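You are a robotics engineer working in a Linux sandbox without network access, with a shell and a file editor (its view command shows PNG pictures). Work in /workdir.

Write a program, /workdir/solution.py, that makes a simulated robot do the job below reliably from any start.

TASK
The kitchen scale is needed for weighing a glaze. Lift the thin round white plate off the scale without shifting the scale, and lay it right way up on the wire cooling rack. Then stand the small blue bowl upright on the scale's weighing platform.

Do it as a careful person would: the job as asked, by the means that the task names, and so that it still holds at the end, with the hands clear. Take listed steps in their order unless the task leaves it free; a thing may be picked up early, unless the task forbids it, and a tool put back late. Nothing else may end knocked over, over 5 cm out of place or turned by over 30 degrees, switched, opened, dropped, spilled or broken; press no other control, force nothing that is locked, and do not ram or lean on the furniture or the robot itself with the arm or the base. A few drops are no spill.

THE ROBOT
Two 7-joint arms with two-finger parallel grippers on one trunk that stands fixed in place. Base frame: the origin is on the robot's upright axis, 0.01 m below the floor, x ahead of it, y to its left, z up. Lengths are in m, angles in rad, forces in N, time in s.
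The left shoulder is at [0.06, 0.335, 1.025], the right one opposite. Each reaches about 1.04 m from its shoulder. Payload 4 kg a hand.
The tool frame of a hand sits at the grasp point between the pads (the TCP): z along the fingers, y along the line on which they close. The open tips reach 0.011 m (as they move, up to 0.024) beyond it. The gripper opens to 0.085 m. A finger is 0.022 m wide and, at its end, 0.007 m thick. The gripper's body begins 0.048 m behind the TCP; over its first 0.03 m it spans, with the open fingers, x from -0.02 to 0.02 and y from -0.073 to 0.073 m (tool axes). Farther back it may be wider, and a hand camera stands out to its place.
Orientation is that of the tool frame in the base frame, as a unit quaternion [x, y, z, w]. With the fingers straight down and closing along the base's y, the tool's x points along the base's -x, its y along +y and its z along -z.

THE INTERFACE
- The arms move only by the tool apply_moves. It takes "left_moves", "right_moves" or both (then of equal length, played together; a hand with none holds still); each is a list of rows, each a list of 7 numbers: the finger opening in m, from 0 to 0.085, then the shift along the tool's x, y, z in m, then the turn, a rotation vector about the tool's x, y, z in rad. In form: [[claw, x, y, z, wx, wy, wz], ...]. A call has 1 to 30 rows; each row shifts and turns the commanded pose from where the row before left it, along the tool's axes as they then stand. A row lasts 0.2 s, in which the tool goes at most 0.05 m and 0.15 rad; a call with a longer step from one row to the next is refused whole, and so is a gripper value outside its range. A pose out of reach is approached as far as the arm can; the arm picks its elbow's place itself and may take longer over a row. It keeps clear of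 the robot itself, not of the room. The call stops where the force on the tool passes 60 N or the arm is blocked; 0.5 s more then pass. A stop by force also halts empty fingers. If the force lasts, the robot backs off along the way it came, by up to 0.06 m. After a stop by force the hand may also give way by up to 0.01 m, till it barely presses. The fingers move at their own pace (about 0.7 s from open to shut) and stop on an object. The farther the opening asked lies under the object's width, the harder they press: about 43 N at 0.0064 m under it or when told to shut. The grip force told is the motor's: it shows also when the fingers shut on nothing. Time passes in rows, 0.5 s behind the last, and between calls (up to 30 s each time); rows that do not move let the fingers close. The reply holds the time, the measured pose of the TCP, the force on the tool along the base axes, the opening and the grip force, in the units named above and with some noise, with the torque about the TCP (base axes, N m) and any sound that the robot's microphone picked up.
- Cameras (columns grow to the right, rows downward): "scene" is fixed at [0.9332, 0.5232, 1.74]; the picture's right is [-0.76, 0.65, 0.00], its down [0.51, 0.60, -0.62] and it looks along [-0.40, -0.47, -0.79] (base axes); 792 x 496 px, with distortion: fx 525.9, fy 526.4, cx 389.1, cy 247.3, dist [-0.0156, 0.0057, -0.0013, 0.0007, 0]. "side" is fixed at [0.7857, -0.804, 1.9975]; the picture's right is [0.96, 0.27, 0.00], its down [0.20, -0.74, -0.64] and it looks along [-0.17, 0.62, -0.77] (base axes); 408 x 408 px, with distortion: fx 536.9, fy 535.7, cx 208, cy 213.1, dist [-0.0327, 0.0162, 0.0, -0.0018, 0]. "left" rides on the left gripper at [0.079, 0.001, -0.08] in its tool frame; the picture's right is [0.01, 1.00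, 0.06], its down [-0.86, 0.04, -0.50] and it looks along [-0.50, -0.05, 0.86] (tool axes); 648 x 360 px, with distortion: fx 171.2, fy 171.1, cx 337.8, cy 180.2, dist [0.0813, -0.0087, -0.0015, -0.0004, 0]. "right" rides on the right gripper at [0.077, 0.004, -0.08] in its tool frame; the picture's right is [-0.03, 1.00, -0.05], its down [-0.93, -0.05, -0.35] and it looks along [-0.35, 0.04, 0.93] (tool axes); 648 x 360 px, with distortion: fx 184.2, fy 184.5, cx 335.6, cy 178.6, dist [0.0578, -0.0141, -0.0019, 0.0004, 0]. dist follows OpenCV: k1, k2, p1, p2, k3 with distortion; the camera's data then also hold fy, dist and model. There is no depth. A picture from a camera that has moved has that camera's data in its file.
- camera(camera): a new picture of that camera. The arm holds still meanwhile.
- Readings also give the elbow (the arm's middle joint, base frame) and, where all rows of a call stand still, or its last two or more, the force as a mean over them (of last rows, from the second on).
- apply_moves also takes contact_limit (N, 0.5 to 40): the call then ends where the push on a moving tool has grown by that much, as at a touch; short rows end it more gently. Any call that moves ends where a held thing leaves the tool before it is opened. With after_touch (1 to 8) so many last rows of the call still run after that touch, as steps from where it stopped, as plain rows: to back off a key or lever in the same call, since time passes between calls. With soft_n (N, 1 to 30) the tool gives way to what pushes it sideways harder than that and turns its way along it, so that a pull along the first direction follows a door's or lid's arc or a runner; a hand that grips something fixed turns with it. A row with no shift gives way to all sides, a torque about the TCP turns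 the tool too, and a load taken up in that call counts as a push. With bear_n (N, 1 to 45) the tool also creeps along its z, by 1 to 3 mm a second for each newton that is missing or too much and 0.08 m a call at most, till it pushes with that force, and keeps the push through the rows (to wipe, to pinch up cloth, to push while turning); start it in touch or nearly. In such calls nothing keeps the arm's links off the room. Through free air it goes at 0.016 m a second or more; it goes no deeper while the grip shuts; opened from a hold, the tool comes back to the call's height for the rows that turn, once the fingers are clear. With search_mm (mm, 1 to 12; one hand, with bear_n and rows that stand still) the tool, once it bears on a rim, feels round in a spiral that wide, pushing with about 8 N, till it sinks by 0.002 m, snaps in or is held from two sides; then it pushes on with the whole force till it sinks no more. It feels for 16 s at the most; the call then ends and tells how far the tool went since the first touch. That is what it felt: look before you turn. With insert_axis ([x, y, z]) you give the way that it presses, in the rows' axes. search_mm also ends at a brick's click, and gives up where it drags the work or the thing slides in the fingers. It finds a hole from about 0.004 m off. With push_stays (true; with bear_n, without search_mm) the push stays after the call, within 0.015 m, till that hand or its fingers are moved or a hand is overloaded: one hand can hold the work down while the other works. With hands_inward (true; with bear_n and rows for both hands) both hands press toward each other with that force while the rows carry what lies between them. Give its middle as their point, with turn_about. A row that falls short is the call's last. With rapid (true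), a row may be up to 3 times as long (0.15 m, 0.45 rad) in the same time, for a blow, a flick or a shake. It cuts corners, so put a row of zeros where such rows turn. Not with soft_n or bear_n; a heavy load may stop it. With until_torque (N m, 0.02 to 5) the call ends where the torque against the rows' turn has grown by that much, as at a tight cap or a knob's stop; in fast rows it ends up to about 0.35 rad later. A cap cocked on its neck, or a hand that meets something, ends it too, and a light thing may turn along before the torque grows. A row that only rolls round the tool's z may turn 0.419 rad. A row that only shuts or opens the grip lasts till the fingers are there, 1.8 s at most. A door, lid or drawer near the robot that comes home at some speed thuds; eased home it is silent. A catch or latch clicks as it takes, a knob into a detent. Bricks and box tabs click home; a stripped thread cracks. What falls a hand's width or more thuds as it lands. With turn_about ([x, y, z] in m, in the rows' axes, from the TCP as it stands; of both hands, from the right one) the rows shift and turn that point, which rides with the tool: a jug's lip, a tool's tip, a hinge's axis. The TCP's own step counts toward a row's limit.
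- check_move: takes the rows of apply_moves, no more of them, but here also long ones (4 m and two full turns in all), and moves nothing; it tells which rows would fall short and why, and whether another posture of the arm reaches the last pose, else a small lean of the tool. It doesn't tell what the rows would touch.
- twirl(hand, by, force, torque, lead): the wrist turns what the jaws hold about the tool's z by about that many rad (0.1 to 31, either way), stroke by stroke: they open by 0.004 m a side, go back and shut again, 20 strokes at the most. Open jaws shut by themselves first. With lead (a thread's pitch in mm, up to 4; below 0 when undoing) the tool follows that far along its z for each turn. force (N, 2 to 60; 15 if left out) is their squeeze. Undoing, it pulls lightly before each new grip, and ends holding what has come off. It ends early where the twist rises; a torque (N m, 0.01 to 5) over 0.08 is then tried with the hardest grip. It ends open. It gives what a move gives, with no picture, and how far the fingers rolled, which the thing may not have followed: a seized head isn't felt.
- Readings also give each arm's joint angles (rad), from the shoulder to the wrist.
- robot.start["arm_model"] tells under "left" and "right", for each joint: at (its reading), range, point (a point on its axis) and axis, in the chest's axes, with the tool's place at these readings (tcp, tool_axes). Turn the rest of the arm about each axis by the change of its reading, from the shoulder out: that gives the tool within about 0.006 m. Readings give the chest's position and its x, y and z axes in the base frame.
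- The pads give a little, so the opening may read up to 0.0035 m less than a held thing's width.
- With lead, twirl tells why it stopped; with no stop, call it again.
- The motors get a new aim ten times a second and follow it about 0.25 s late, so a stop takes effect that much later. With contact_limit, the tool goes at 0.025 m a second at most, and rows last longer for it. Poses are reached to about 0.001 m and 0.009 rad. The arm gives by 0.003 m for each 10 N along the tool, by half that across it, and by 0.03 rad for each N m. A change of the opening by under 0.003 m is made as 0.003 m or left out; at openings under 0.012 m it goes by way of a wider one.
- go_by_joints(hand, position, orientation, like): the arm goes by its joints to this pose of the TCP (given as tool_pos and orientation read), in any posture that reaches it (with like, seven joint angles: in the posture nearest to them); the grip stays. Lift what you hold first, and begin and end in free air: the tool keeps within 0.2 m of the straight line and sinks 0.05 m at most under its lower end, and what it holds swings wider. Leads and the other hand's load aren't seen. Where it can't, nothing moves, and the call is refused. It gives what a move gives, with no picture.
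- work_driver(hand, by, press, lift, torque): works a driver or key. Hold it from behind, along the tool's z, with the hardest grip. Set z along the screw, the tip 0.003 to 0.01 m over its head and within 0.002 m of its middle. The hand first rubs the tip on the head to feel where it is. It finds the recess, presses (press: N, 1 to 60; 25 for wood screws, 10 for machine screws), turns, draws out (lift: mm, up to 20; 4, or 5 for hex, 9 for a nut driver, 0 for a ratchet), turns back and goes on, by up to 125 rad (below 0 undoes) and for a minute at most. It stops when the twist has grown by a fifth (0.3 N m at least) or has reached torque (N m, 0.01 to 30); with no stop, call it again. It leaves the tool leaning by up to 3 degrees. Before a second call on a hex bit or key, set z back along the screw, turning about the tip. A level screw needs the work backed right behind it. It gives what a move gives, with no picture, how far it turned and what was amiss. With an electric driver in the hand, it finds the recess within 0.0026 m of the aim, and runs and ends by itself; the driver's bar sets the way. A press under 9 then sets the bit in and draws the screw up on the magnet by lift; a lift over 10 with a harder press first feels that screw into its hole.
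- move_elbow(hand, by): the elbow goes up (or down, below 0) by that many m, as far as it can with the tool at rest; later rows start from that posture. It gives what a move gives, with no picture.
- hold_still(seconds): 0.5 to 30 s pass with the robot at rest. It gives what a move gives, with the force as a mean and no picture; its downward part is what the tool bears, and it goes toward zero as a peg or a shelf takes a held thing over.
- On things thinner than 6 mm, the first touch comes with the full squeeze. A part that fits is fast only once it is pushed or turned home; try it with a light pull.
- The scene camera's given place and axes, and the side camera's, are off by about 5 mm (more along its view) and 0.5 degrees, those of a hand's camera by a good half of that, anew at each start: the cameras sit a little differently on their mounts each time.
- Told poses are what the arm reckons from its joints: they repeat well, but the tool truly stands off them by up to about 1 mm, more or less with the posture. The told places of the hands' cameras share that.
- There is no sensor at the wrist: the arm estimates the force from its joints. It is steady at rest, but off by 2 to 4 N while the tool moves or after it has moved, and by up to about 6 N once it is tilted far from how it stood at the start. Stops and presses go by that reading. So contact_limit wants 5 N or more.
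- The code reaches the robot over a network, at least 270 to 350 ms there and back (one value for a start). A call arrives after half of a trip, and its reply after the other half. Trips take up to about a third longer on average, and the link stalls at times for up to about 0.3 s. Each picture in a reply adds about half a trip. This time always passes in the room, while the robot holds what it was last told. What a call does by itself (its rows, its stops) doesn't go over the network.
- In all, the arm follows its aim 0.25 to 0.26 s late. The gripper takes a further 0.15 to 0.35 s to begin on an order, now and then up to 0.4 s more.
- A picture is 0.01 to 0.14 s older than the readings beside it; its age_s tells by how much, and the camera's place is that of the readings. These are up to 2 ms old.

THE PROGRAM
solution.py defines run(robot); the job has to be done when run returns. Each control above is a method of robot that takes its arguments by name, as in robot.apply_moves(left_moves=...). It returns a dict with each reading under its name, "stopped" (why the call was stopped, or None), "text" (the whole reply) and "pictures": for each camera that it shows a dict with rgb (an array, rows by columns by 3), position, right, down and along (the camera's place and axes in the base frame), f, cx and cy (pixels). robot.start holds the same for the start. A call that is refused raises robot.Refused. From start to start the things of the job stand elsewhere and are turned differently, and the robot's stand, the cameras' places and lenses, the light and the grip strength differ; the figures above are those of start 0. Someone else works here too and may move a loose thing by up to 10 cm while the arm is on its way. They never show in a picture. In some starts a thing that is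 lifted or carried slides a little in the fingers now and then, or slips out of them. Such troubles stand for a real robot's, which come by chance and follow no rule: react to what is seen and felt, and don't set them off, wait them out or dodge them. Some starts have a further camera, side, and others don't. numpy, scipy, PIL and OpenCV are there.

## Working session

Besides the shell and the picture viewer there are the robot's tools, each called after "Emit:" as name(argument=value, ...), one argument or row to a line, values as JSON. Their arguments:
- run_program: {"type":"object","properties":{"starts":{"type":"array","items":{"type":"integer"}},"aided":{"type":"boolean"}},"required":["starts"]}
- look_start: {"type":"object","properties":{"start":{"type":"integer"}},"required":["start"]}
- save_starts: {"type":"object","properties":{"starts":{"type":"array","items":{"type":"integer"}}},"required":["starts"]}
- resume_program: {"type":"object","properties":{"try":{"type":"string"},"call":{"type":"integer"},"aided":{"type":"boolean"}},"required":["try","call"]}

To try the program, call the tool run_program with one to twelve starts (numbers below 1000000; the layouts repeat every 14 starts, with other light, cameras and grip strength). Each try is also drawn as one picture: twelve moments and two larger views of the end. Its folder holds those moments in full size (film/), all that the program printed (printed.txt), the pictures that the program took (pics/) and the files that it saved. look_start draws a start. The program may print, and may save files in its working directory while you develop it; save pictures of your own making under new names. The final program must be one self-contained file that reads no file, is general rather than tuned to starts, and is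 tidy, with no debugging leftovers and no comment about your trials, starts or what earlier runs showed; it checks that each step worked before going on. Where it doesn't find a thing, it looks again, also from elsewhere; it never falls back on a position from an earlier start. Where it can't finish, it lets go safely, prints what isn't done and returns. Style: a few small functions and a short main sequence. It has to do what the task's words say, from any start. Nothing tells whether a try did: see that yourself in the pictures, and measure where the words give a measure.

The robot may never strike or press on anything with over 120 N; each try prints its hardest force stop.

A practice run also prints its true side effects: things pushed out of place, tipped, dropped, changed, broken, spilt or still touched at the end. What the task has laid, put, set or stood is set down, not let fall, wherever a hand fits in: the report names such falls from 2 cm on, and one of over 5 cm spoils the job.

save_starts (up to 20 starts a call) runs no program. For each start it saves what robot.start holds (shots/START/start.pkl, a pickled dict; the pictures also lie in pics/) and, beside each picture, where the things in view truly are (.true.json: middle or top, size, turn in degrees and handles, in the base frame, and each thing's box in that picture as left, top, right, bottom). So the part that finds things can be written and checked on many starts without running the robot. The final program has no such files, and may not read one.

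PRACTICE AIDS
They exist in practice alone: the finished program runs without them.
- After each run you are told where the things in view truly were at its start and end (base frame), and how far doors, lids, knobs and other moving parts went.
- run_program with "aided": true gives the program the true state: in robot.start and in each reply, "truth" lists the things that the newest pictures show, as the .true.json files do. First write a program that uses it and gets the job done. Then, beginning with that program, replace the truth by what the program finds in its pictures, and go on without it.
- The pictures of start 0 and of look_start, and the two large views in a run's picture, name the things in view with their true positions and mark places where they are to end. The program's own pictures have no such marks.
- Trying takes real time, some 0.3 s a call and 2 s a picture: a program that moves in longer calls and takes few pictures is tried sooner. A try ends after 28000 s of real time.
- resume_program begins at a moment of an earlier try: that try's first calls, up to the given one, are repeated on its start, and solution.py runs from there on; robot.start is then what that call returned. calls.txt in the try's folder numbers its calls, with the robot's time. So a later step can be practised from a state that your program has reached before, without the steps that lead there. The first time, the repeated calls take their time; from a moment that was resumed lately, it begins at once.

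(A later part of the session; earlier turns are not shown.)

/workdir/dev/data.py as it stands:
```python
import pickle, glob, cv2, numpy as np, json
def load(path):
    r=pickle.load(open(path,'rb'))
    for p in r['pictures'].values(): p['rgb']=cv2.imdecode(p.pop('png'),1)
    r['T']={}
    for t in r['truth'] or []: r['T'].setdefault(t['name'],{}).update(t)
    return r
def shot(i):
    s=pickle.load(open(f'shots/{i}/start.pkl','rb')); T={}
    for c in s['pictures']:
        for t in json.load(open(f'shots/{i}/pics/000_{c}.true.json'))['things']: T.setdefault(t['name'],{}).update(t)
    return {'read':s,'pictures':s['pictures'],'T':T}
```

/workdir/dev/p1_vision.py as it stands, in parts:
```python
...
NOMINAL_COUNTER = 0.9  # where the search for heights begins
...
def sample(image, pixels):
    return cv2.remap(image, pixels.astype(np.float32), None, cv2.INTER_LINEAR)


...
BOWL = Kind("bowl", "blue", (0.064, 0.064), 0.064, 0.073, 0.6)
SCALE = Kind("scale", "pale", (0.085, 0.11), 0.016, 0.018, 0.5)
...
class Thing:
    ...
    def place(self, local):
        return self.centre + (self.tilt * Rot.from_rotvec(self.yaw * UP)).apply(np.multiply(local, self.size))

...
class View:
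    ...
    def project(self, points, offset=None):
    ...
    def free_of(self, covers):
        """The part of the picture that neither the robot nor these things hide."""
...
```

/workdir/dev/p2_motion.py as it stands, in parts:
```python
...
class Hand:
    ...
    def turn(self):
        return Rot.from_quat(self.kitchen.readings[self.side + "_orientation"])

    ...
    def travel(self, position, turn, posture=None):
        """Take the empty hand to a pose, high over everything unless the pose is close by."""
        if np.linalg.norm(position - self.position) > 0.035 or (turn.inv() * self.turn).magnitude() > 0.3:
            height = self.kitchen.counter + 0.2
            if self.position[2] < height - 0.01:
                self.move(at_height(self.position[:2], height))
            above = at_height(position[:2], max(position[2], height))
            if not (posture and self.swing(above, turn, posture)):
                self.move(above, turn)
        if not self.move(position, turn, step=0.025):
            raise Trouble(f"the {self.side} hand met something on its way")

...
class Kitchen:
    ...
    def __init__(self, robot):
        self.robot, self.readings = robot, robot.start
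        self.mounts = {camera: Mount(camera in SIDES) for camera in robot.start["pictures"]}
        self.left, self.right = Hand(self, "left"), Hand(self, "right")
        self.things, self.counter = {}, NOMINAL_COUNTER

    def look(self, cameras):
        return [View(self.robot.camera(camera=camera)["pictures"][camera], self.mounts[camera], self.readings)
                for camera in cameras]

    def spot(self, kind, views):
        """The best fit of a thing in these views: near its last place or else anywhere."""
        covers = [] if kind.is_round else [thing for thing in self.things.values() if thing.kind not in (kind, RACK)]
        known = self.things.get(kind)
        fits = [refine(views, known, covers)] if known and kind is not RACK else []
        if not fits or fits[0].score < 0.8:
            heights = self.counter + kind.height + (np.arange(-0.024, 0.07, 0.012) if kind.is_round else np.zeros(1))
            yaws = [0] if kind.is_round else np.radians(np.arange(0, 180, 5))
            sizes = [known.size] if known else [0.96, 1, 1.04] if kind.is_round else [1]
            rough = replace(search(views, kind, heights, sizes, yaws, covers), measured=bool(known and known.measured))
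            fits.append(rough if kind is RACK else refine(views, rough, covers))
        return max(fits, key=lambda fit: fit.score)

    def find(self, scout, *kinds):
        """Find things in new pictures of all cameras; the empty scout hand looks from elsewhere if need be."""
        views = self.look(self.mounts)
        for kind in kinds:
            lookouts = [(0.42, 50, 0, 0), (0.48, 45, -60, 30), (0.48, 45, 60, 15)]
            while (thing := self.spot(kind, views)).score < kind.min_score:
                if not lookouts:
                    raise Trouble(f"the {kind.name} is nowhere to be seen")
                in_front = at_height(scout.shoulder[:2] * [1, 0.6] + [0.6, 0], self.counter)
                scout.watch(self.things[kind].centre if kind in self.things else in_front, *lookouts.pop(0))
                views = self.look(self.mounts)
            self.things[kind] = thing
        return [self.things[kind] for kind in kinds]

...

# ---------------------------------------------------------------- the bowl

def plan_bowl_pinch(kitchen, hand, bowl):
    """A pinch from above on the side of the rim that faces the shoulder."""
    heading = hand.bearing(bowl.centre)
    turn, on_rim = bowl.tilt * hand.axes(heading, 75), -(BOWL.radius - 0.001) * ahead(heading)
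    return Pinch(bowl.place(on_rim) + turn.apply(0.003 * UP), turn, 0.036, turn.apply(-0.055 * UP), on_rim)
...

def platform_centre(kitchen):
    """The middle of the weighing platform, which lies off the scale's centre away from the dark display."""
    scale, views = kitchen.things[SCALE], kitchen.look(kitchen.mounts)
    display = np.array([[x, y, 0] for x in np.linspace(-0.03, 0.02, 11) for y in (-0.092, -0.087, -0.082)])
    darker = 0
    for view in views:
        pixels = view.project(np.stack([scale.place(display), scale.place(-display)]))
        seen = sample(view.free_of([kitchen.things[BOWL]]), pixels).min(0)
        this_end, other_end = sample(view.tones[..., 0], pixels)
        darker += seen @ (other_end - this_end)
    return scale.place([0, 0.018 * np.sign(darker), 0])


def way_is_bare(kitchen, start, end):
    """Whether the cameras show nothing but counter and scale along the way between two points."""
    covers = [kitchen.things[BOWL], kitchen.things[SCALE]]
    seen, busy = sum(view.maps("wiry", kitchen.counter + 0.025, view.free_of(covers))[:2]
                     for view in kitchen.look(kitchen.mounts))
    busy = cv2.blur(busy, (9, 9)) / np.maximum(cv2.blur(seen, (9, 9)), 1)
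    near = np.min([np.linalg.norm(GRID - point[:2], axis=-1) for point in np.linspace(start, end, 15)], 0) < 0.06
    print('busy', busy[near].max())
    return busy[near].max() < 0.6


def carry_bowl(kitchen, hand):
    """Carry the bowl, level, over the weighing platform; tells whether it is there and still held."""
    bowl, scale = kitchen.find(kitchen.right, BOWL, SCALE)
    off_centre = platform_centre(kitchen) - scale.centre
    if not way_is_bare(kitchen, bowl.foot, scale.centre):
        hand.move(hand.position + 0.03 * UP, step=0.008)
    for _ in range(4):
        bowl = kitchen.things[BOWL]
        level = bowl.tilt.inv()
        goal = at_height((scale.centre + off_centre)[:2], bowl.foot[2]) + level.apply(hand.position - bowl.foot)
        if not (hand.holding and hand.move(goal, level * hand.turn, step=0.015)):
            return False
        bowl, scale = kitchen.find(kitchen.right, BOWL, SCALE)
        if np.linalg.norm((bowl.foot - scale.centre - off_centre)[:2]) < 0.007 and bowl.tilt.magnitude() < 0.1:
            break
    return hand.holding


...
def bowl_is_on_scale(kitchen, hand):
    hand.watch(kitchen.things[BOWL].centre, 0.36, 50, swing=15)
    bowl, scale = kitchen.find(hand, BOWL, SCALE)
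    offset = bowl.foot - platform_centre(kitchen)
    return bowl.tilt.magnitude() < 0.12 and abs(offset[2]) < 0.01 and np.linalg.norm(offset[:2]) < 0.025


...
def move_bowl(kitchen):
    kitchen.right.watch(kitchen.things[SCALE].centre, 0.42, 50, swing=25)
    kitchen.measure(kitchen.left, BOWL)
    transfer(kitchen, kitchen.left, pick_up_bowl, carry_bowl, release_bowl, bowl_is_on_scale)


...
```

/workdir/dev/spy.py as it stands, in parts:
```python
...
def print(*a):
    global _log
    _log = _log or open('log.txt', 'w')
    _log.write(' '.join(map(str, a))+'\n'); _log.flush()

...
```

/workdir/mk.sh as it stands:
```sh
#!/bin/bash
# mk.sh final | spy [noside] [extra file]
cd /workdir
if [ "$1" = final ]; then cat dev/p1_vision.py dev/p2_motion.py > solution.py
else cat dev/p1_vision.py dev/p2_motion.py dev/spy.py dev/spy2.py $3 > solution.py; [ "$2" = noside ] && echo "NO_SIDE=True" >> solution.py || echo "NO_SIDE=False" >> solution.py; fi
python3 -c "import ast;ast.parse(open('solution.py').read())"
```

```bash
cd /workdir && cat runs/010_start0/log.txt | cut -c1-170
```

```text
#1 l t=2.6 p=[0.4941, 0.2946, 1.2037] F=[-0.3, 2.3, -1.5] w=0.085 q=[-0.5, 0.0, -0.2, 1.5, -0.5, 1.3, 2.7] 
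#2 l t=3.6 p=[0.4945, 0.2944, 1.2024] F=[0.4, 3.4, -1.6] w=0.085 q=[-0.5, 0.0, -0.2, 1.5, -0.5, 1.3, 2.6] 
   SEE@6 plate score 0.93 size 0.997 err [-1.6 -2.5  3.6] tilt 0.4/0
#7 r t=10.0 p=[0.6006, -0.0352, 1.1446] F=[0.2, 0.6, -0.1] w=0.085 q=[0.4, 0.4, 0.0, 1.2, -0.2, 1.1, 2.9] 
#8 r t=11.0 p=[0.5986, -0.0353, 1.1455] F=[2.0, 0.2, 0.5] w=0.085 q=[0.4, 0.4, 0.0, 1.2, -0.2, 1.1, 2.9] 
#10 r t=17.2 p=[0.5536, -0.0406, 1.1239] F=[-0.1, 0.7, 1.3] w=0.085 q=[0.8, 0.3, 0.5, 1.4, -0.4, 1.0, 0.1] 
#11 r t=18.2 p=[0.5544, -0.041, 1.1238] F=[0.1, 0.9, -0.4] w=0.085 q=[0.9, 0.3, 0.5, 1.4, -0.4, 1.0, 0.1] 
#13 r t=23.0 p=[0.5344, -0.0742, 1.1006] F=[0.7, -1.2, 2.7] w=0.085 q=[0.6, 0.1, 0.2, 2.0, -0.4, 0.3, 2.0] 
#14 r t=24.0 p=[0.5336, -0.0729, 1.0923] F=[1.6, 0.8, 1.5] w=0.085 q=[0.6, 0.1, 0.2, 2.0, -0.4, 0.3, 2.0] 
   MEASURED@17 plate score 0.91 size 0.998 err [0.4 0.4 0.1] tilt 0.2/0
   SEE@21 bowl score 0.95 size 0.980 err [-1.   0.5  1.8] tilt 1.1/0
   SEE@25 scale score 0.81 size 1.004 err [-1.   0.7  0.1] yaw -0
   SEE@25 rack score 0.58 size 1.000 err [6.  6.  0.2] yaw 3
>> pick_up_plate
   PINCH heading -15 dip 27 firm False room 0.0066
#26 r t=36.0 p=[0.5334, -0.0725, 1.1101] F=[0.0, -0.5, 1.1] w=0.0199 q=[0.7, 0.0, 0.2, 1.9, -0.3, 0.3, 1.9] 
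#27 r t=43.7 p=[0.521, 0.0704, 1.1103] F=[-0.3, -0.8, 1.4] w=0.0199 q=[0.7, 0.8, -1.0, 1.4, 1.6, 1.7, -0.4] 
#28 r t=45.5 p=[0.5225, 0.0718, 0.987] F=[-1.0, -0.5, 3.0] w=0.0199 q=[0.7, 0.9, -0.9, 1.6, 1.7, 1.7, -0.7] 
   SEE@32 plate score 0.92 size 0.998 err [ 0.4 -0.   0.1] tilt 0.2/0
#33 r t=50.4 p=[0.5172, 0.0713, 0.9568] F=[-0.7, -0.4, 4.3] w=0.0199 q=[0.7, 1.0, -0.9, 1.6, 1.7, 1.7, -0.8] 
#34 r t=53.6 p=[0.5513, 0.0621, 0.9536] F=[-0.5, 1.0, 3.0] w=0.0199 q=[0.6, 1.0, -0.8, 1.6, 1.8, 1.6, -0.7] 
#35 r t=55.4 p=[0.5508, 0.0624, 0.9538] F=[-0.4, 0.2, 1.9] w=0.0039 q=[0.6, 1.0, -0.8, 1.6, 1.8, 1.6, -0.7] 
      true side plate [0.654, 0.036, 0.939, 166.0, 1] [0.927, 0.95]
#36 r t=56.7 p=[0.551, 0.062, 0.9573] F=[0.8, -0.1, -1.5] w=0.0039 q=[0.6, 1.0, -0.9, 1.6, 1.8, 1.6, -0.7] 
      true side plate [0.654, 0.035, 0.94, 166.0, 2] [0.925, 0.954]
#37 r t=59.1 p=[0.5302, 0.0681, 0.9572] F=[1.1, -0.6, -1.0] w=0.0039 q=[0.7, 1.0, -0.9, 1.6, 1.7, 1.7, -0.7] 
      true side plate [0.634, 0.041, 0.94, 166.0, 2] [0.925, 0.954]
#38 r t=60.3 p=[0.5301, 0.0684, 0.9532] F=[1.7, -0.1, 2.1] w=0.0039 q=[0.7, 1.0, -0.9, 1.6, 1.8, 1.7, -0.7] 
      true side plate [0.634, 0.041, 0.938, 166.0, 1] [0.927, 0.95]
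#39 r t=61.9 p=[0.5301, 0.0684, 0.9533] F=[1.2, 0.7, 3.0] w=0.0199 q=[0.7, 1.0, -0.9, 1.6, 1.8, 1.7, -0.7] 
      true side plate [0.634, 0.042, 0.938, 166.0, 0] [0.928, 0.948]
#40 r t=63.9 p=[0.5006, 0.0762, 0.9537] F=[2.1, -0.2, 2.9] w=0.0199 q=[0.7, 1.0, -0.9, 1.6, 1.7, 1.7, -0.8] 
#41 r t=65.5 p=[0.5011, 0.0753, 0.9832] F=[-0.2, 1.4, 0.9] w=0.0199 q=[0.7, 0.9, -0.9, 1.6, 1.7, 1.7, -0.7] 
   PINCH heading 3 dip 27 firm True room 0.0090
#42 r t=67.3 p=[0.501, 0.0751, 1.1109] F=[-0.4, -0.4, 2.2] w=0.0199 q=[0.7, 0.8, -1.0, 1.4, 1.6, 1.8, -0.4] 
#43 r t=69.6 p=[0.4957, 0.0359, 1.1103] F=[0.5, 0.6, 3.6] w=0.0199 q=[0.5, 0.5, -1.0, 1.8, 1.6, 1.3, -0.5] 
#44 r t=71.8 p=[0.4951, 0.0357, 0.9789] F=[1.2, -0.1, 2.1] w=0.0199 q=[0.6, 0.7, -0.8, 2.0, 1.8, 1.4, -0.8] 
   SEE@48 plate score 0.91 size 0.998 err [-0.6  0.2  0.4] tilt 0.2/0
#49 r t=76.6 p=[0.5046, 0.0362, 0.953] F=[0.0, 1.0, 3.9] w=0.0199 q=[0.6, 0.8, -0.8, 2.0, 1.9, 1.4, -0.9] 
#50 r t=79.8 p=[0.5391, 0.0371, 0.9491] F=[0.3, 0.2, 2.6] w=0.0199 q=[0.5, 0.8, -0.8, 2.0, 2.0, 1.4, -0.8] 
#51 r t=81.7 p=[0.5385, 0.0371, 0.9501] F=[-0.1, -0.7, 4.2] w=0.0051 q=[0.5, 0.8, -0.8, 2.0, 2.0, 1.4, -0.8] 
      true side plate [0.635, 0.042, 0.939, 166.0, 2] [0.925, 0.953]
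#52 r t=83.9 p=[0.5386, 0.0372, 0.9737] F=[0.8, 0.3, -2.0] w=0.0047 q=[0.5, 0.8, -0.8, 1.9, 1.9, 1.3, -0.8] 
      true side plate [0.635, 0.042, 0.959, 166.0, 4] [0.939, 0.979]
<< pick_up_plate True
>> carry_plate
   SEE@56 plate score 0.93 size 0.998 err [-0.8  0.1  1.2] tilt 4.1/4
   SEE@56 rack score 0.56 size 1.000 err [6.  3.  0.2] yaw 3
#57 r t=92.5 p=[0.578, -0.2105, 0.974] F=[-1.1, 0.5, 0.2] w=0.0047 q=[0.2, 0.6, -0.7, 2.2, 1.9, 1.3, -1.0] 
      true side plate [0.669, -0.244, 0.961, 143.0, 3] [0.943, 0.978]
   SEE@61 plate score 0.90 size 0.998 err [-0.4  0.7  0.3] tilt 3.1/3
   SEE@61 rack score 0.53 size 1.000 err [6.  6.  0.2] yaw 3
<< carry_plate True
>> release_plate
#62 r t=98.2 p=[0.579, -0.2106, 0.97] F=[-0.9, 0.3, 3.7] w=0.0047 q=[0.1, 0.6, -0.8, 2.1, 1.8, 1.2, -0.8] 
      true side plate [0.668, -0.243, 0.946, 143.0, 10] [0.915, 0.977]
#63 r t=101.7 p=[0.5777, -0.2095, 0.9495] F=[-1.1, -0.8, 4.6] w=0.0059 q=[0.1, 0.6, -0.7, 2.2, 1.9, 1.3, -0.9] stopped in row 13 (right hand): TOUCH
      true side plate [0.668, -0.242, 0.938, 143.0, 1] [0.926, 0.95]
#64 r t=103.2 p=[0.579, -0.2098, 0.9588] F=[0.6, -0.1, 1.7] w=0.0055 q=[0.1, 0.6, -0.8, 2.1, 1.8, 1.2, -0.9] 
      true side plate [0.669, -0.243, 0.942, 143.0, 5] [0.921, 0.963]
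#65 r t=105.2 p=[0.5789, -0.2097, 0.9584] F=[0.2, 0.3, 2.6] w=0.0199 q=[0.1, 0.6, -0.8, 2.1, 1.8, 1.2, -0.9] 
      true side plate [0.668, -0.243, 0.939, 143.0, 1] [0.926, 0.951]
#66 r t=108.6 p=[0.532, -0.1927, 0.9596] F=[1.4, -0.1, 3.1] w=0.0199 q=[0.2, 0.6, -0.8, 2.2, 1.7, 1.3, -0.9] 
      true side plate [0.668, -0.243, 0.938, 143.0, 0] [0.928, 0.948]
#67 r t=110.2 p=[0.5317, -0.193, 1.0589] F=[1.4, -0.1, 1.6] w=0.0199 q=[0.1, 0.3, -0.9, 2.1, 1.5, 1.2, -0.6] 
<< release_plate None
>> plate_is_on_rack
#68 r t=111.9 p=[0.5324, -0.1923, 1.1104] F=[0.5, 0.0, 0.7] w=0.085 q=[0.0, 0.2, -0.9, 2.0, 1.3, 1.1, -0.4] 
#69 r t=115.1 p=[0.5334, -0.28, 1.1878] F=[1.9, 2.2, 0.0] w=0.085 q=[-0.6, 0.0, -0.7, 1.5, 0.0, 1.1, 1.6] 
#70 r t=116.1 p=[0.5331, -0.2799, 1.1874] F=[1.0, 3.0, 2.1] w=0.085 q=[-0.6, 0.0, -0.7, 1.5, 0.0, 1.1, 1.6] 
   SEE@74 plate score 0.94 size 0.998 err [0.4 0.8 0.3] tilt 0.1/0
   SEE@74 rack score 0.54 size 1.000 err [3.  3.  0.2] yaw 3
<< plate_is_on_rack True
#75 r t=122.3 p=[0.5477, -0.1355, 1.1894] F=[1.6, 0.3, 0.7] w=0.085 q=[-0.5, 0.2, -0.8, 1.4, -0.4, 1.1, 2.5] 
#76 r t=123.4 p=[0.5465, -0.1344, 1.1882] F=[0.8, 2.3, 1.6] w=0.085 q=[-0.5, 0.2, -0.8, 1.4, -0.4, 1.1, 2.5] 
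   SEE@80 bowl score 0.93 size 0.978 err [-1.   1.3  1. ] tilt 1.0/0
#81 l t=127.6 p=[0.5443, 0.349, 1.1525] F=[-1.7, 2.0, -0.3] w=0.085 q=[-0.4, 0.1, -0.3, 1.6, -0.2, 1.0, 2.9] 
#82 l t=128.6 p=[0.5433, 0.3498, 1.1528] F=[0.4, 1.8, -0.1] w=0.085 q=[-0.4, 0.1, -0.3, 1.6, -0.2, 1.0, 2.9] 
#84 l t=135.0 p=[0.4912, 0.3299, 1.127] F=[1.6, 0.6, 0.1] w=0.085 q=[-0.4, -0.0, -0.3, 1.8, -0.2, 1.0, 0.0] 
#85 l t=136.0 p=[0.4921, 0.3293, 1.1258] F=[-0.2, 2.0, 0.4] w=0.085 q=[-0.4, -0.0, -0.2, 1.8, -0.2, 1.0, 0.1] 
#87 l t=140.6 p=[0.4714, 0.3546, 1.1109] F=[0.6, 2.8, -1.6] w=0.085 q=[0.1, -0.3, 0.2, 2.2, -0.2, 0.4, 1.9] 
#88 l t=141.6 p=[0.4721, 0.3557, 1.1031] F=[-1.3, 1.4, -0.9] w=0.085 q=[0.1, -0.3, 0.2, 2.2, -0.2, 0.4, 1.9] 
   MEASURED@91 bowl score 0.88 size 0.978 err [ 1.3 -1.5 -1.4] tilt 0.5/0
>> pick_up_bowl
#92 l t=145.3 p=[0.5311, 0.3163, 1.1109] F=[0.0, 0.9, -0.3] w=0.0363 q=[0.1, 0.2, 0.0, 1.5, 0.0, 1.2, 1.6] 
#93 l t=147.1 p=[0.5315, 0.3173, 1.0291] F=[-0.3, 0.5, 0.3] w=0.0363 q=[0.0, 0.2, 0.0, 1.7, -0.0, 1.0, 1.6] 
      true small bowl [0.574, 0.365, 0.946, -50.0, 0] [0.91, 0.983]
      true small bowl [0.559, 0.388, 0.947, -51.0, 1] [0.909, 0.985]
      true small bowl [0.56, 0.387, 0.946, -51.0, 0] [0.91, 0.983]
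   SEE@97 bowl score 0.86 size 0.978 err [ 0.3 -6.4  2.6] tilt 0.7/0
#98 l t=152.9 p=[0.5313, 0.317, 1.1113] F=[-0.3, 1.3, -0.8] w=0.0363 q=[0.0, 0.2, 0.0, 1.5, -0.0, 1.2, 1.6] 
#99 l t=154.1 p=[0.4852, 0.3745, 1.1103] F=[-0.2, 1.3, 0.2] w=0.0363 q=[-0.1, 0.1, 0.1, 1.6, -0.0, 1.2, 1.6] 
#100 l t=155.8 p=[0.4853, 0.3752, 1.0338] F=[0.1, 0.4, 0.0] w=0.0363 q=[-0.1, 0.1, 0.1, 1.8, -0.0, 1.0, 1.6] 
   SEE@104 bowl score 0.91 size 0.978 err [-1.5 -2.1  1.3] tilt 0.3/0
#105 l t=161.6 p=[0.4985, 0.3795, 0.9801] F=[1.0, 1.7, 0.2] w=0.0363 q=[-0.1, 0.2, 0.1, 1.9, -0.1, 0.8, 1.7] 
#106 l t=163.4 p=[0.4988, 0.3796, 0.9806] F=[1.1, 1.7, 0.5] w=0.0066 q=[-0.1, 0.2, 0.1, 1.9, -0.1, 0.8, 1.7] 
#107 l t=165.4 p=[0.4984, 0.3794, 1.0155] F=[1.2, 2.2, -4.3] w=0.0066 q=[-0.1, 0.2, 0.1, 1.8, -0.0, 0.9, 1.6] 
      true small bowl [0.558, 0.386, 0.981, -52.0, 1] [0.943, 1.018]
<< pick_up_bowl True
>> carry_bowl
   SEE@111 bowl score 0.91 size 0.978 err [-0.1 -1.2  1. ] tilt 1.2/1
   SEE@111 scale score 0.98 size 1.001 err [1.3 0.1 0.1] yaw -0
>> way_is_bare
busy 0.77690476
<< way_is_bare False
#120 l t=174.0 p=[0.4983, 0.3792, 1.0449] F=[-0.7, 0.2, -1.6] w=0.0066 q=[-0.1, 0.1, 0.1, 1.7, -0.0, 1.0, 1.6] 
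      true small bowl [0.558, 0.385, 1.01, -52.0, 1] [0.972, 1.048]
#121 l t=179.8 p=[0.5954, 0.0308, 1.0431] F=[1.6, 1.6, -2.0] w=0.0066 q=[0.6, 0.6, -0.1, 1.1, 0.2, 1.2, 0.8] 
      true small bowl [0.656, 0.037, 1.009, -52.0, 1] [0.972, 1.047]
   SEE@125 bowl score 0.85 size 0.978 err [ 1.  -0.9  0.9] tilt 0.5/1
   SEE@125 scale score 0.95 size 1.000 err [ 0.2 -0.7  0.1] yaw -0
<< carry_bowl True
>> release_bowl
#126 l t=188.6 p=[0.5967, 0.0306, 0.9982] F=[0.7, 0.9, -1.6] w=0.0066 q=[0.6, 0.6, -0.0, 1.2, 0.2, 1.1, 0.8] stopped in row 27 (left hand): TOUCH
      true small bowl [0.657, 0.037, 0.965, -52.0, 1] [0.927, 1.002]
#127 l t=190.2 p=[0.5968, 0.0306, 0.9983] F=[0.1, 0.6, 0.2] w=0.03 q=[0.6, 0.6, -0.0, 1.2, 0.2, 1.1, 0.8] 
      true small bowl [0.658, 0.037, 0.964, -52.0, 0] [0.928, 1.001]
#128 l t=192.8 p=[0.5626, 0.029, 1.1128] F=[-1.0, 0.5, -0.8] w=0.03 q=[0.6, 0.5, -0.1, 1.0, 0.2, 1.4, 0.8] 
<< release_bowl None
>> bowl_is_on_scale
#129 l t=195.4 p=[0.5347, 0.1679, 1.2156] F=[1.8, 1.5, -0.6] w=0.085 q=[-0.0, 0.0, -0.1, 1.5, -0.4, 1.0, 2.3] 
#130 l t=196.4 p=[0.5349, 0.1678, 1.2152] F=[2.0, 0.7, -1.1] w=0.085 q=[-0.0, 0.0, -0.1, 1.5, -0.5, 1.1, 2.3] 
   SEE@134 bowl score 0.90 size 0.978 err [-0.2 -0.1 -0.5] tilt 0.4/0
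   SEE@134 scale score 0.94 size 1.000 err [0.2 0.2 0.1] yaw -0
<< bowl_is_on_scale False
>> pick_up_bowl
#139 l t=202.8 p=[0.5901, 0.0689, 1.1105] F=[-0.5, 0.7, 0.0] w=0.0363 q=[0.4, 0.5, -0.0, 1.0, 0.0, 1.3, 1.6] 
#140 l t=204.3 p=[0.5903, 0.07, 1.0495] F=[0.0, 1.4, -0.2] w=0.0363 q=[0.4, 0.5, -0.0, 1.2, 0.0, 1.2, 1.6] 
   SEE@144 bowl score 0.89 size 0.978 err [ 0.7 -0.1 -0.6] tilt 0.2/0
#145 l t=210.0 p=[0.6048, 0.0642, 0.9956] F=[-0.5, 0.9, 1.0] w=0.0363 q=[0.4, 0.6, -0.0, 1.3, 0.0, 1.0, 1.6] 
#146 l t=211.9 p=[0.6046, 0.0637, 0.9965] F=[-0.5, -0.2, 1.9] w=0.0059 q=[0.4, 0.6, -0.0, 1.3, 0.0, 1.0, 1.6] 
      true small bowl [0.659, 0.038, 0.965, -49.0, 1] [0.927, 1.002]
#147 l t=213.5 p=[0.6045, 0.0647, 1.0144] F=[1.3, 1.0, -3.1] w=0.0059 q=[0.4, 0.6, -0.0, 1.2, 0.0, 1.1, 1.6] 
      true small bowl [0.658, 0.04, 0.982, -49.0, 1] [0.944, 1.02]
<< pick_up_bowl True
>> carry_bowl
   SEE@151 bowl score 0.91 size 0.978 err [ 0.2 -0.3 -0.2] tilt 0.9/1
   SEE@151 scale score 0.95 size 1.002 err [0.2 0.1 0. ] yaw -0
>> way_is_bare
busy 0.0
<< way_is_bare True
#160 l t=221.7 p=[0.6043, 0.0776, 1.0139] F=[-0.1, 1.7, -2.8] w=0.0059 q=[0.4, 0.5, -0.1, 1.3, 0.0, 1.0, 1.6] 
      true small bowl [0.659, 0.053, 0.982, -49.0, 0] [0.945, 1.019]
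      true small bowl [0.658, 0.052, 0.982, -49.0, 1] [0.944, 1.019]
   SEE@164 bowl score 0.94 size 0.978 err [-0.8  0.5 -0. ] tilt 0.5/1
   SEE@164 scale score 0.95 size 1.001 err [ 0.1 -0.1  0. ] yaw -0
<< carry_bowl True
>> release_bowl
#165 l t=227.9 p=[0.604, 0.0775, 0.9959] F=[1.4, 1.2, -4.2] w=0.0059 q=[0.4, 0.5, -0.1, 1.3, 0.0, 1.0, 1.6] stopped in row 13 (left hand): TOUCH
      true small bowl [0.658, 0.053, 0.964, -49.0, 0] [0.927, 1.001]
#166 l t=229.7 p=[0.604, 0.0774, 0.996] F=[1.6, 1.1, -3.1] w=0.03 q=[0.4, 0.5, -0.1, 1.3, 0.0, 1.0, 1.6] 
#167 l t=232.1 p=[0.5748, 0.091, 1.1111] F=[0.9, 0.2, -0.6] w=0.03 q=[0.4, 0.4, -0.1, 1.2, 0.0, 1.3, 1.6] 
<< release_bowl None
>> bowl_is_on_scale
#168 l t=233.9 p=[0.5319, 0.1827, 1.2148] F=[0.8, 0.8, -0.6] w=0.085 q=[-0.0, 0.0, -0.1, 1.5, -0.5, 1.1, 2.3] 
#169 l t=234.9 p=[0.532, 0.1811, 1.2141] F=[2.1, 1.6, -1.3] w=0.085 q=[-0.0, 0.0, -0.1, 1.5, -0.5, 1.1, 2.3] 
   SEE@173 bowl score 0.91 size 0.978 err [-1.1 -0.8  1.1] tilt 1.0/0
   SEE@173 scale score 0.95 size 1.000 err [0.1 0.3 0. ] yaw -0
<< bowl_is_on_scale True
Done: the plate lies on the rack and the bowl stands on the scale.
```

View /workdir/runs/010_start0/film.png

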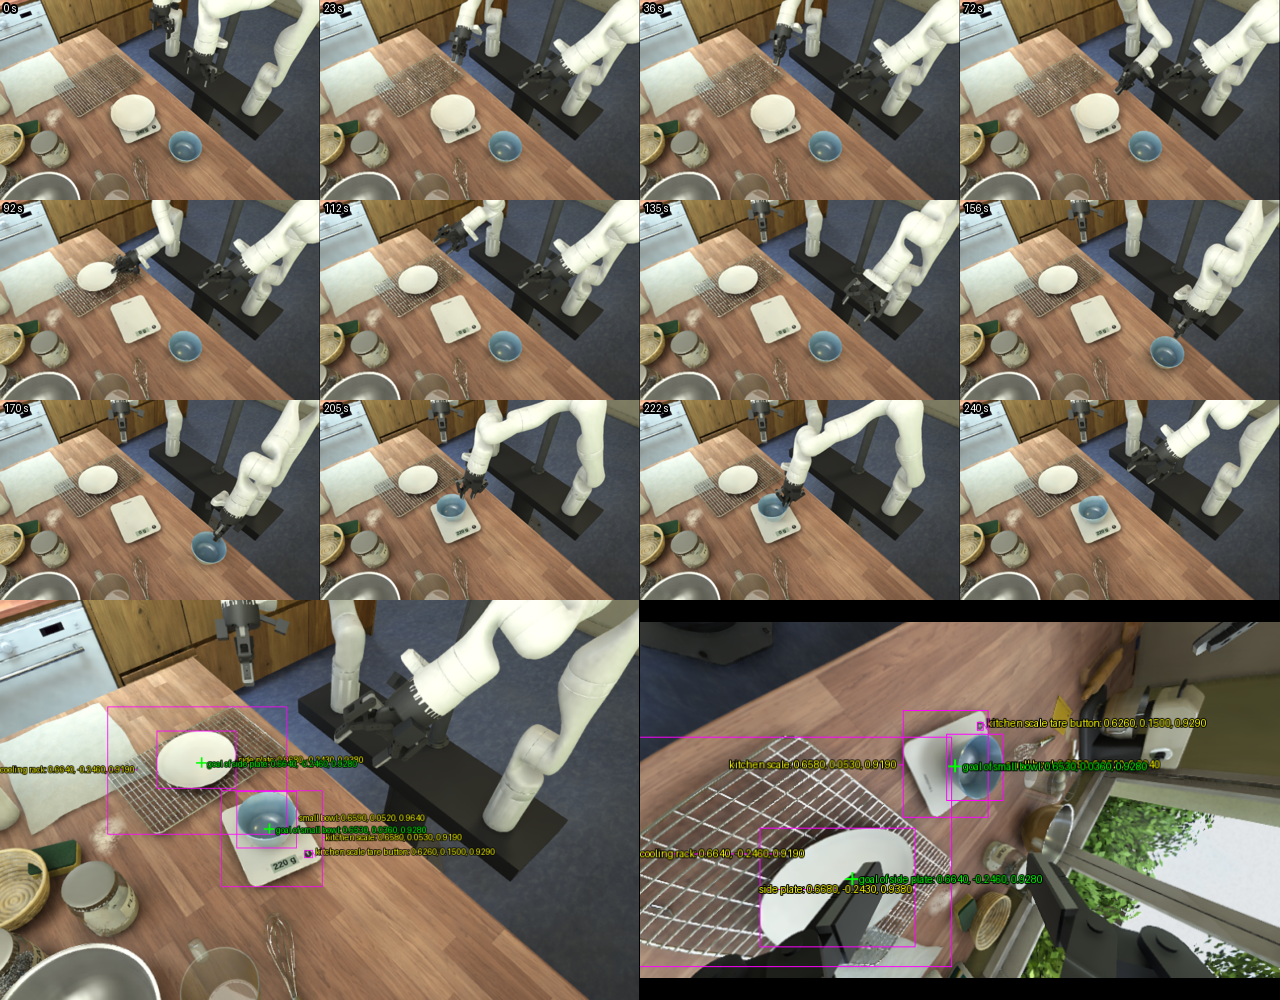

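```bash
cd /workdir && cat > dev/show.py <<'EOF'
import sys; sys.path.insert(0,'dev')
from data import *
run=sys.argv[1]; ims=[]
for n in sys.argv[2:]:
    r=load(f'runs/{run}/rec_{int(n):03d}.pkl')
    for c,p in r['pictures'].items():
        im=np.zeros((496,792,3),np.uint8); a=p['rgb'][:496,:792,::-1]; im[:a.shape[0],:a.shape[1]]=a
        cv2.putText(im,f'{n} {c}',(5,20),0,0.7,(0,255,255),2); ims.append(im)
if len(ims)%2: ims.append(ims[0]*0)
cv2.imwrite('dbg/show.png',np.vstack([np.hstack(ims[k:k+2]) for k in range(0,len(ims),2)]))
EOF
python3 dev/show.py 010_start0 135 136 137 138; grep -vE "^#" runs/010_start9/log.txt | cut -c1-150
```

```text
   SEE@6 plate score 0.95 size 0.994 err [-2.3  0.7  3.9] tilt 0.3/0
   MEASURED@17 plate score 0.93 size 0.994 err [0.1 0.2 1.3] tilt 0.3/0
   SEE@21 bowl score 0.93 size 0.970 err [-1.2 -0.3  1.3] tilt 0.7/0
   SEE@25 scale score 0.82 size 1.001 err [-0.7 -1.   1.3] yaw -0
   SEE@25 rack score 0.53 size 1.000 err [10.   3.   1.3] yaw 2
>> pick_up_plate
   PINCH heading -14 dip 27 firm False room 0.0070
   SEE@32 plate score 0.97 size 0.994 err [-0.6  0.3  1.2] tilt 0.2/0
      true side plate [0.651, -0.132, 0.934, 166.0, 1] [0.921, 0.946]
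      true side plate [0.651, -0.132, 0.935, 166.0, 3] [0.92, 0.95]
      true side plate [0.63, -0.127, 0.935, 166.0, 3] [0.919, 0.951]
      true side plate [0.63, -0.127, 0.934, 166.0, 1] [0.921, 0.947]
      true side plate [0.63, -0.127, 0.932, 166.0, 0] [0.922, 0.942]
   PINCH heading -8 dip 27 firm True room 0.0109
   SEE@46 plate score 0.95 size 0.994 err [-1.1  0.1  1.1] tilt 0.2/0
      true side plate [0.631, -0.127, 0.934, 165.0, 2] [0.92, 0.947]
      true side plate [0.631, -0.128, 0.955, 165.0, 4] [0.935, 0.974]
<< pick_up_plate True
>> carry_plate
   SEE@54 plate score 0.90 size 0.994 err [-0.8 -0.6  0.4] tilt 4.4/4
   SEE@54 rack score 0.48 size 1.000 err [10.   0.   1.3] yaw 2
      true side plate [0.596, -0.357, 0.958, 137.0, 4] [0.94, 0.975]
   SEE@59 plate score 0.92 size 0.994 err [ 0.3 -0.2  1.4] tilt 3.6/4
   SEE@59 rack score 0.50 size 1.000 err [10.   3.   1.3] yaw 2
<< carry_plate True
>> release_plate
      true side plate [0.594, -0.355, 0.941, 137.0, 10] [0.912, 0.97]
      true side plate [0.595, -0.355, 0.933, 137.0, 1] [0.921, 0.945]
      true side plate [0.596, -0.356, 0.936, 137.0, 4] [0.918, 0.954]
      true side plate [0.595, -0.355, 0.933, 137.0, 1] [0.922, 0.944]
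      true side plate [0.595, -0.355, 0.932, 137.0, 0] [0.922, 0.942]
<< release_plate None
>> plate_is_on_rack
   SEE@72 plate score 0.97 size 0.994 err [-0.6  0.   1.4] tilt 0.3/0
   SEE@72 rack score 0.45 size 1.000 err [10.   0.   1.3] yaw 2
<< plate_is_on_rack True
   SEE@78 bowl score 0.94 size 0.968 err [-1.5 -0.8  2. ] tilt 0.9/0
   MEASURED@89 bowl score 0.95 size 0.970 err [ 0.6 -0.1 -0. ] tilt 0.0/0
>> pick_up_bowl
      true small bowl [0.63, 0.311, 0.941, -115.0, 0] [0.904, 0.977]
   SEE@95 bowl score 0.92 size 0.970 err [ 0.4 -0.8 -1.1] tilt 0.5/0
   SEE@102 bowl score 0.92 size 0.970 err [-0.6 -0.6 -1.4] tilt 0.5/0
      true small bowl [0.628, 0.311, 0.941, -115.0, 1] [0.904, 0.979]
      true small bowl [0.627, 0.312, 0.977, -114.0, 0] [0.94, 1.014]
<< pick_up_bowl True
>> carry_bowl
   SEE@109 bowl score 0.94 size 0.970 err [-0.5 -1.  -2.3] tilt 0.5/0
   SEE@109 scale score 0.97 size 1.001 err [ 0.8 -0.9  1.3] yaw -0
>> way_is_bare
busy 0.5791889
<< way_is_bare True
      true small bowl [0.651, -0.131, 0.976, -114.0, 0] [0.939, 1.013]
      true small bowl [0.651, -0.131, 0.977, -114.0, 1] [0.94, 1.014]
      true small bowl [0.651, -0.131, 0.977, -114.0, 0] [0.939, 1.014]
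   SEE@122 bowl score 0.81 size 0.970 err [ 0.8 -1.5 -2.5] tilt 0.4/0
   SEE@122 scale score 0.93 size 1.001 err [ 2.  -0.1  1.3] yaw -1
<< carry_bowl True
>> release_bowl
      true small bowl [0.651, -0.131, 0.959, -114.0, 0] [0.922, 0.996]
<< release_bowl None
>> bowl_is_on_scale
   SEE@131 bowl score 0.90 size 0.970 err [-0.4  0.4 -0.3] tilt 0.2/0
   SEE@131 scale score 0.92 size 0.997 err [ 0.4 -1.9  1.3] yaw -1
<< bowl_is_on_scale True
Done: the plate lies on the rack and the bowl stands on the scale.
```

View /workdir/dbg/show.png

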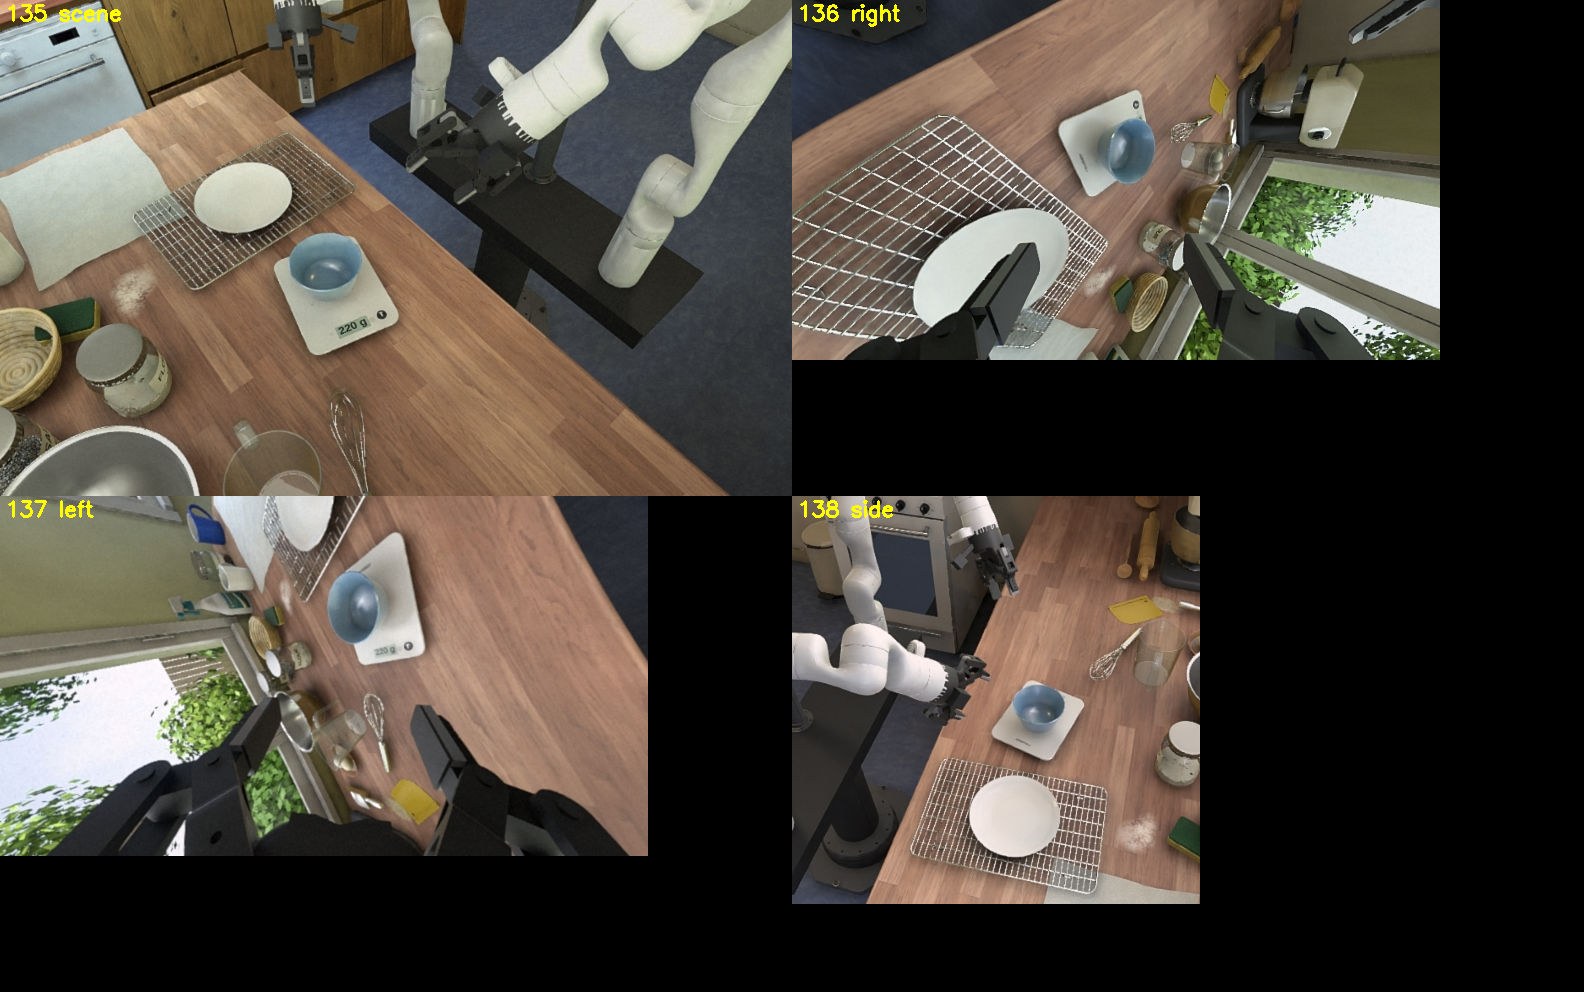

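```bash
cd /workdir && python3 - <<'EOF'
s=open('dev/p2_motion.py').read()
a=s.index('def platform_centre'); b=s.index('def way_is_bare')
s=s[:a]+'''def orient_scale(kitchen):
    """Tell the bare scale's ends apart by its dark display and button, so that PLATFORM is on the right side."""
    [scale] = kitchen.find(kitchen.right, SCALE)
    panel = np.array([[x, y, 0] for x in np.linspace(-0.065, 0.065, 44) for y in np.linspace(-0.096, -0.078, 7)])
    darker = 0
    for view in kitchen.views:
        pixels = view.project(np.stack([scale.place(panel), scale.place(-panel)]))
        this_end, other_end = sample(view.tones[..., 0], pixels)
        darker += sample(view.free_of([kitchen.things[BOWL]]), pixels).min(0) @ (other_end - this_end)
        print('   darker', darker)
    scale.yaw += np.pi * (darker < 0)


'''+s[b:]
s=s.replace('''# ---------------------------------------------------------------- the bowl

''','''# ---------------------------------------------------------------- the bowl

PLATFORM = [0, 0.018, 0]  # the weighing platform's middle on the scale, whose display lies toward -y


''')
s=s.replace('''    off_centre = platform_centre(kitchen) - scale.centre
''','')
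s=s.replace('(scale.centre + off_centre)[:2]','scale.place(PLATFORM)[:2]').replace('(bowl.foot - scale.centre - off_centre)','(bowl.foot - scale.place(PLATFORM))')
s=s.replace('bowl.foot - platform_centre(kitchen)','bowl.foot - scale.place(PLATFORM)')
s=s.replace('''0.42, 50, swing=25)
''','''0.42, 50, swing=25)
    orient_scale(kitchen)
''')
s=s.replace('''                     for view in kitchen.look(kitchen.mounts))''','''                     for view in kitchen.views)''')
s=s.replace('''        views = self.look(self.mounts)
        for kind''','''        self.views = self.look(self.mounts)
        for kind''').replace('self.spot(kind, views)).score','self.spot(kind, self.views)).score').replace('''                views = self.look(self.mounts)''','''                self.views = self.look(self.mounts)''')
s=s.replace('self.things, self.counter = {}, NOMINAL_COUNTER','self.things, self.views, self.counter = {}, [], NOMINAL_COUNTER')
s=s.replace('''np.radians(np.arange(0, 180, 5))
''','''(known.yaw if known else 0) + np.radians(np.arange(-90, 90, 5))
''')
s=s.replace('> 0.035 or (turn.inv() * self.turn).magnitude() > 0.3:','> 0.06 or (turn.inv() * self.turn).magnitude() > 0.4:')
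open('dev/p2_motion.py','w').write(s)
EOF
./mk.sh spy
cat > dev/sumlog.py <<'EOF'
import sys,glob,re,numpy as np
for d in sorted(glob.glob(f'runs/{sys.argv[1]}_*'),key=lambda s:int(s.split('start')[1])):
    L=open(d+'/log.txt').read().split('\n'); out=[]
    for k in ('plate','bowl','scale','rack'):
        S=[l for l in L if re.match(rf'\s+SEE@\d+ {k} ',l)]
        if not S: continue
        sc=[float(l.split('score ')[1].split()[0]) for l in S]
        er=[np.abs(np.array(l.split('[')[1].split(']')[0].split(),float)).max() for l in S[1 if k=='plate' else 0:] if 'err' in l] or [0]
        out.append(f'{k} {min(sc):.2f}/{max(er):.0f}')
    seq=' '.join(l[3:].replace('_plate','P').replace('_bowl','B').replace(' False','!') for l in L if l.startswith('<<') and 'False' in l)
    busy=[round(float(l.split()[1]),2) for l in L if l.startswith('busy')]
    dark=[round(float(l.split()[1])) for l in L if 'darker' in l]
    t=[l.split('t=')[1].split()[0] for l in L if l.startswith('#')][-1]
    print(d[5:],'t',t,'|',' '.join(out),'|',seq,busy,dark,L[-2][:8] if L[-2].startswith('Done') else L[-2])
    for l in L:
        if 'TEXT' in l or ('stopped' in l and 'TOUCH' not in l): print('     ',re.sub(r' F=.*q=\[.*?\]','',l)[:230])
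        if 'true' in l and 'plate' not in l and 'small bowl' not in l: print(l)
EOF
```

```text
(no output)
```

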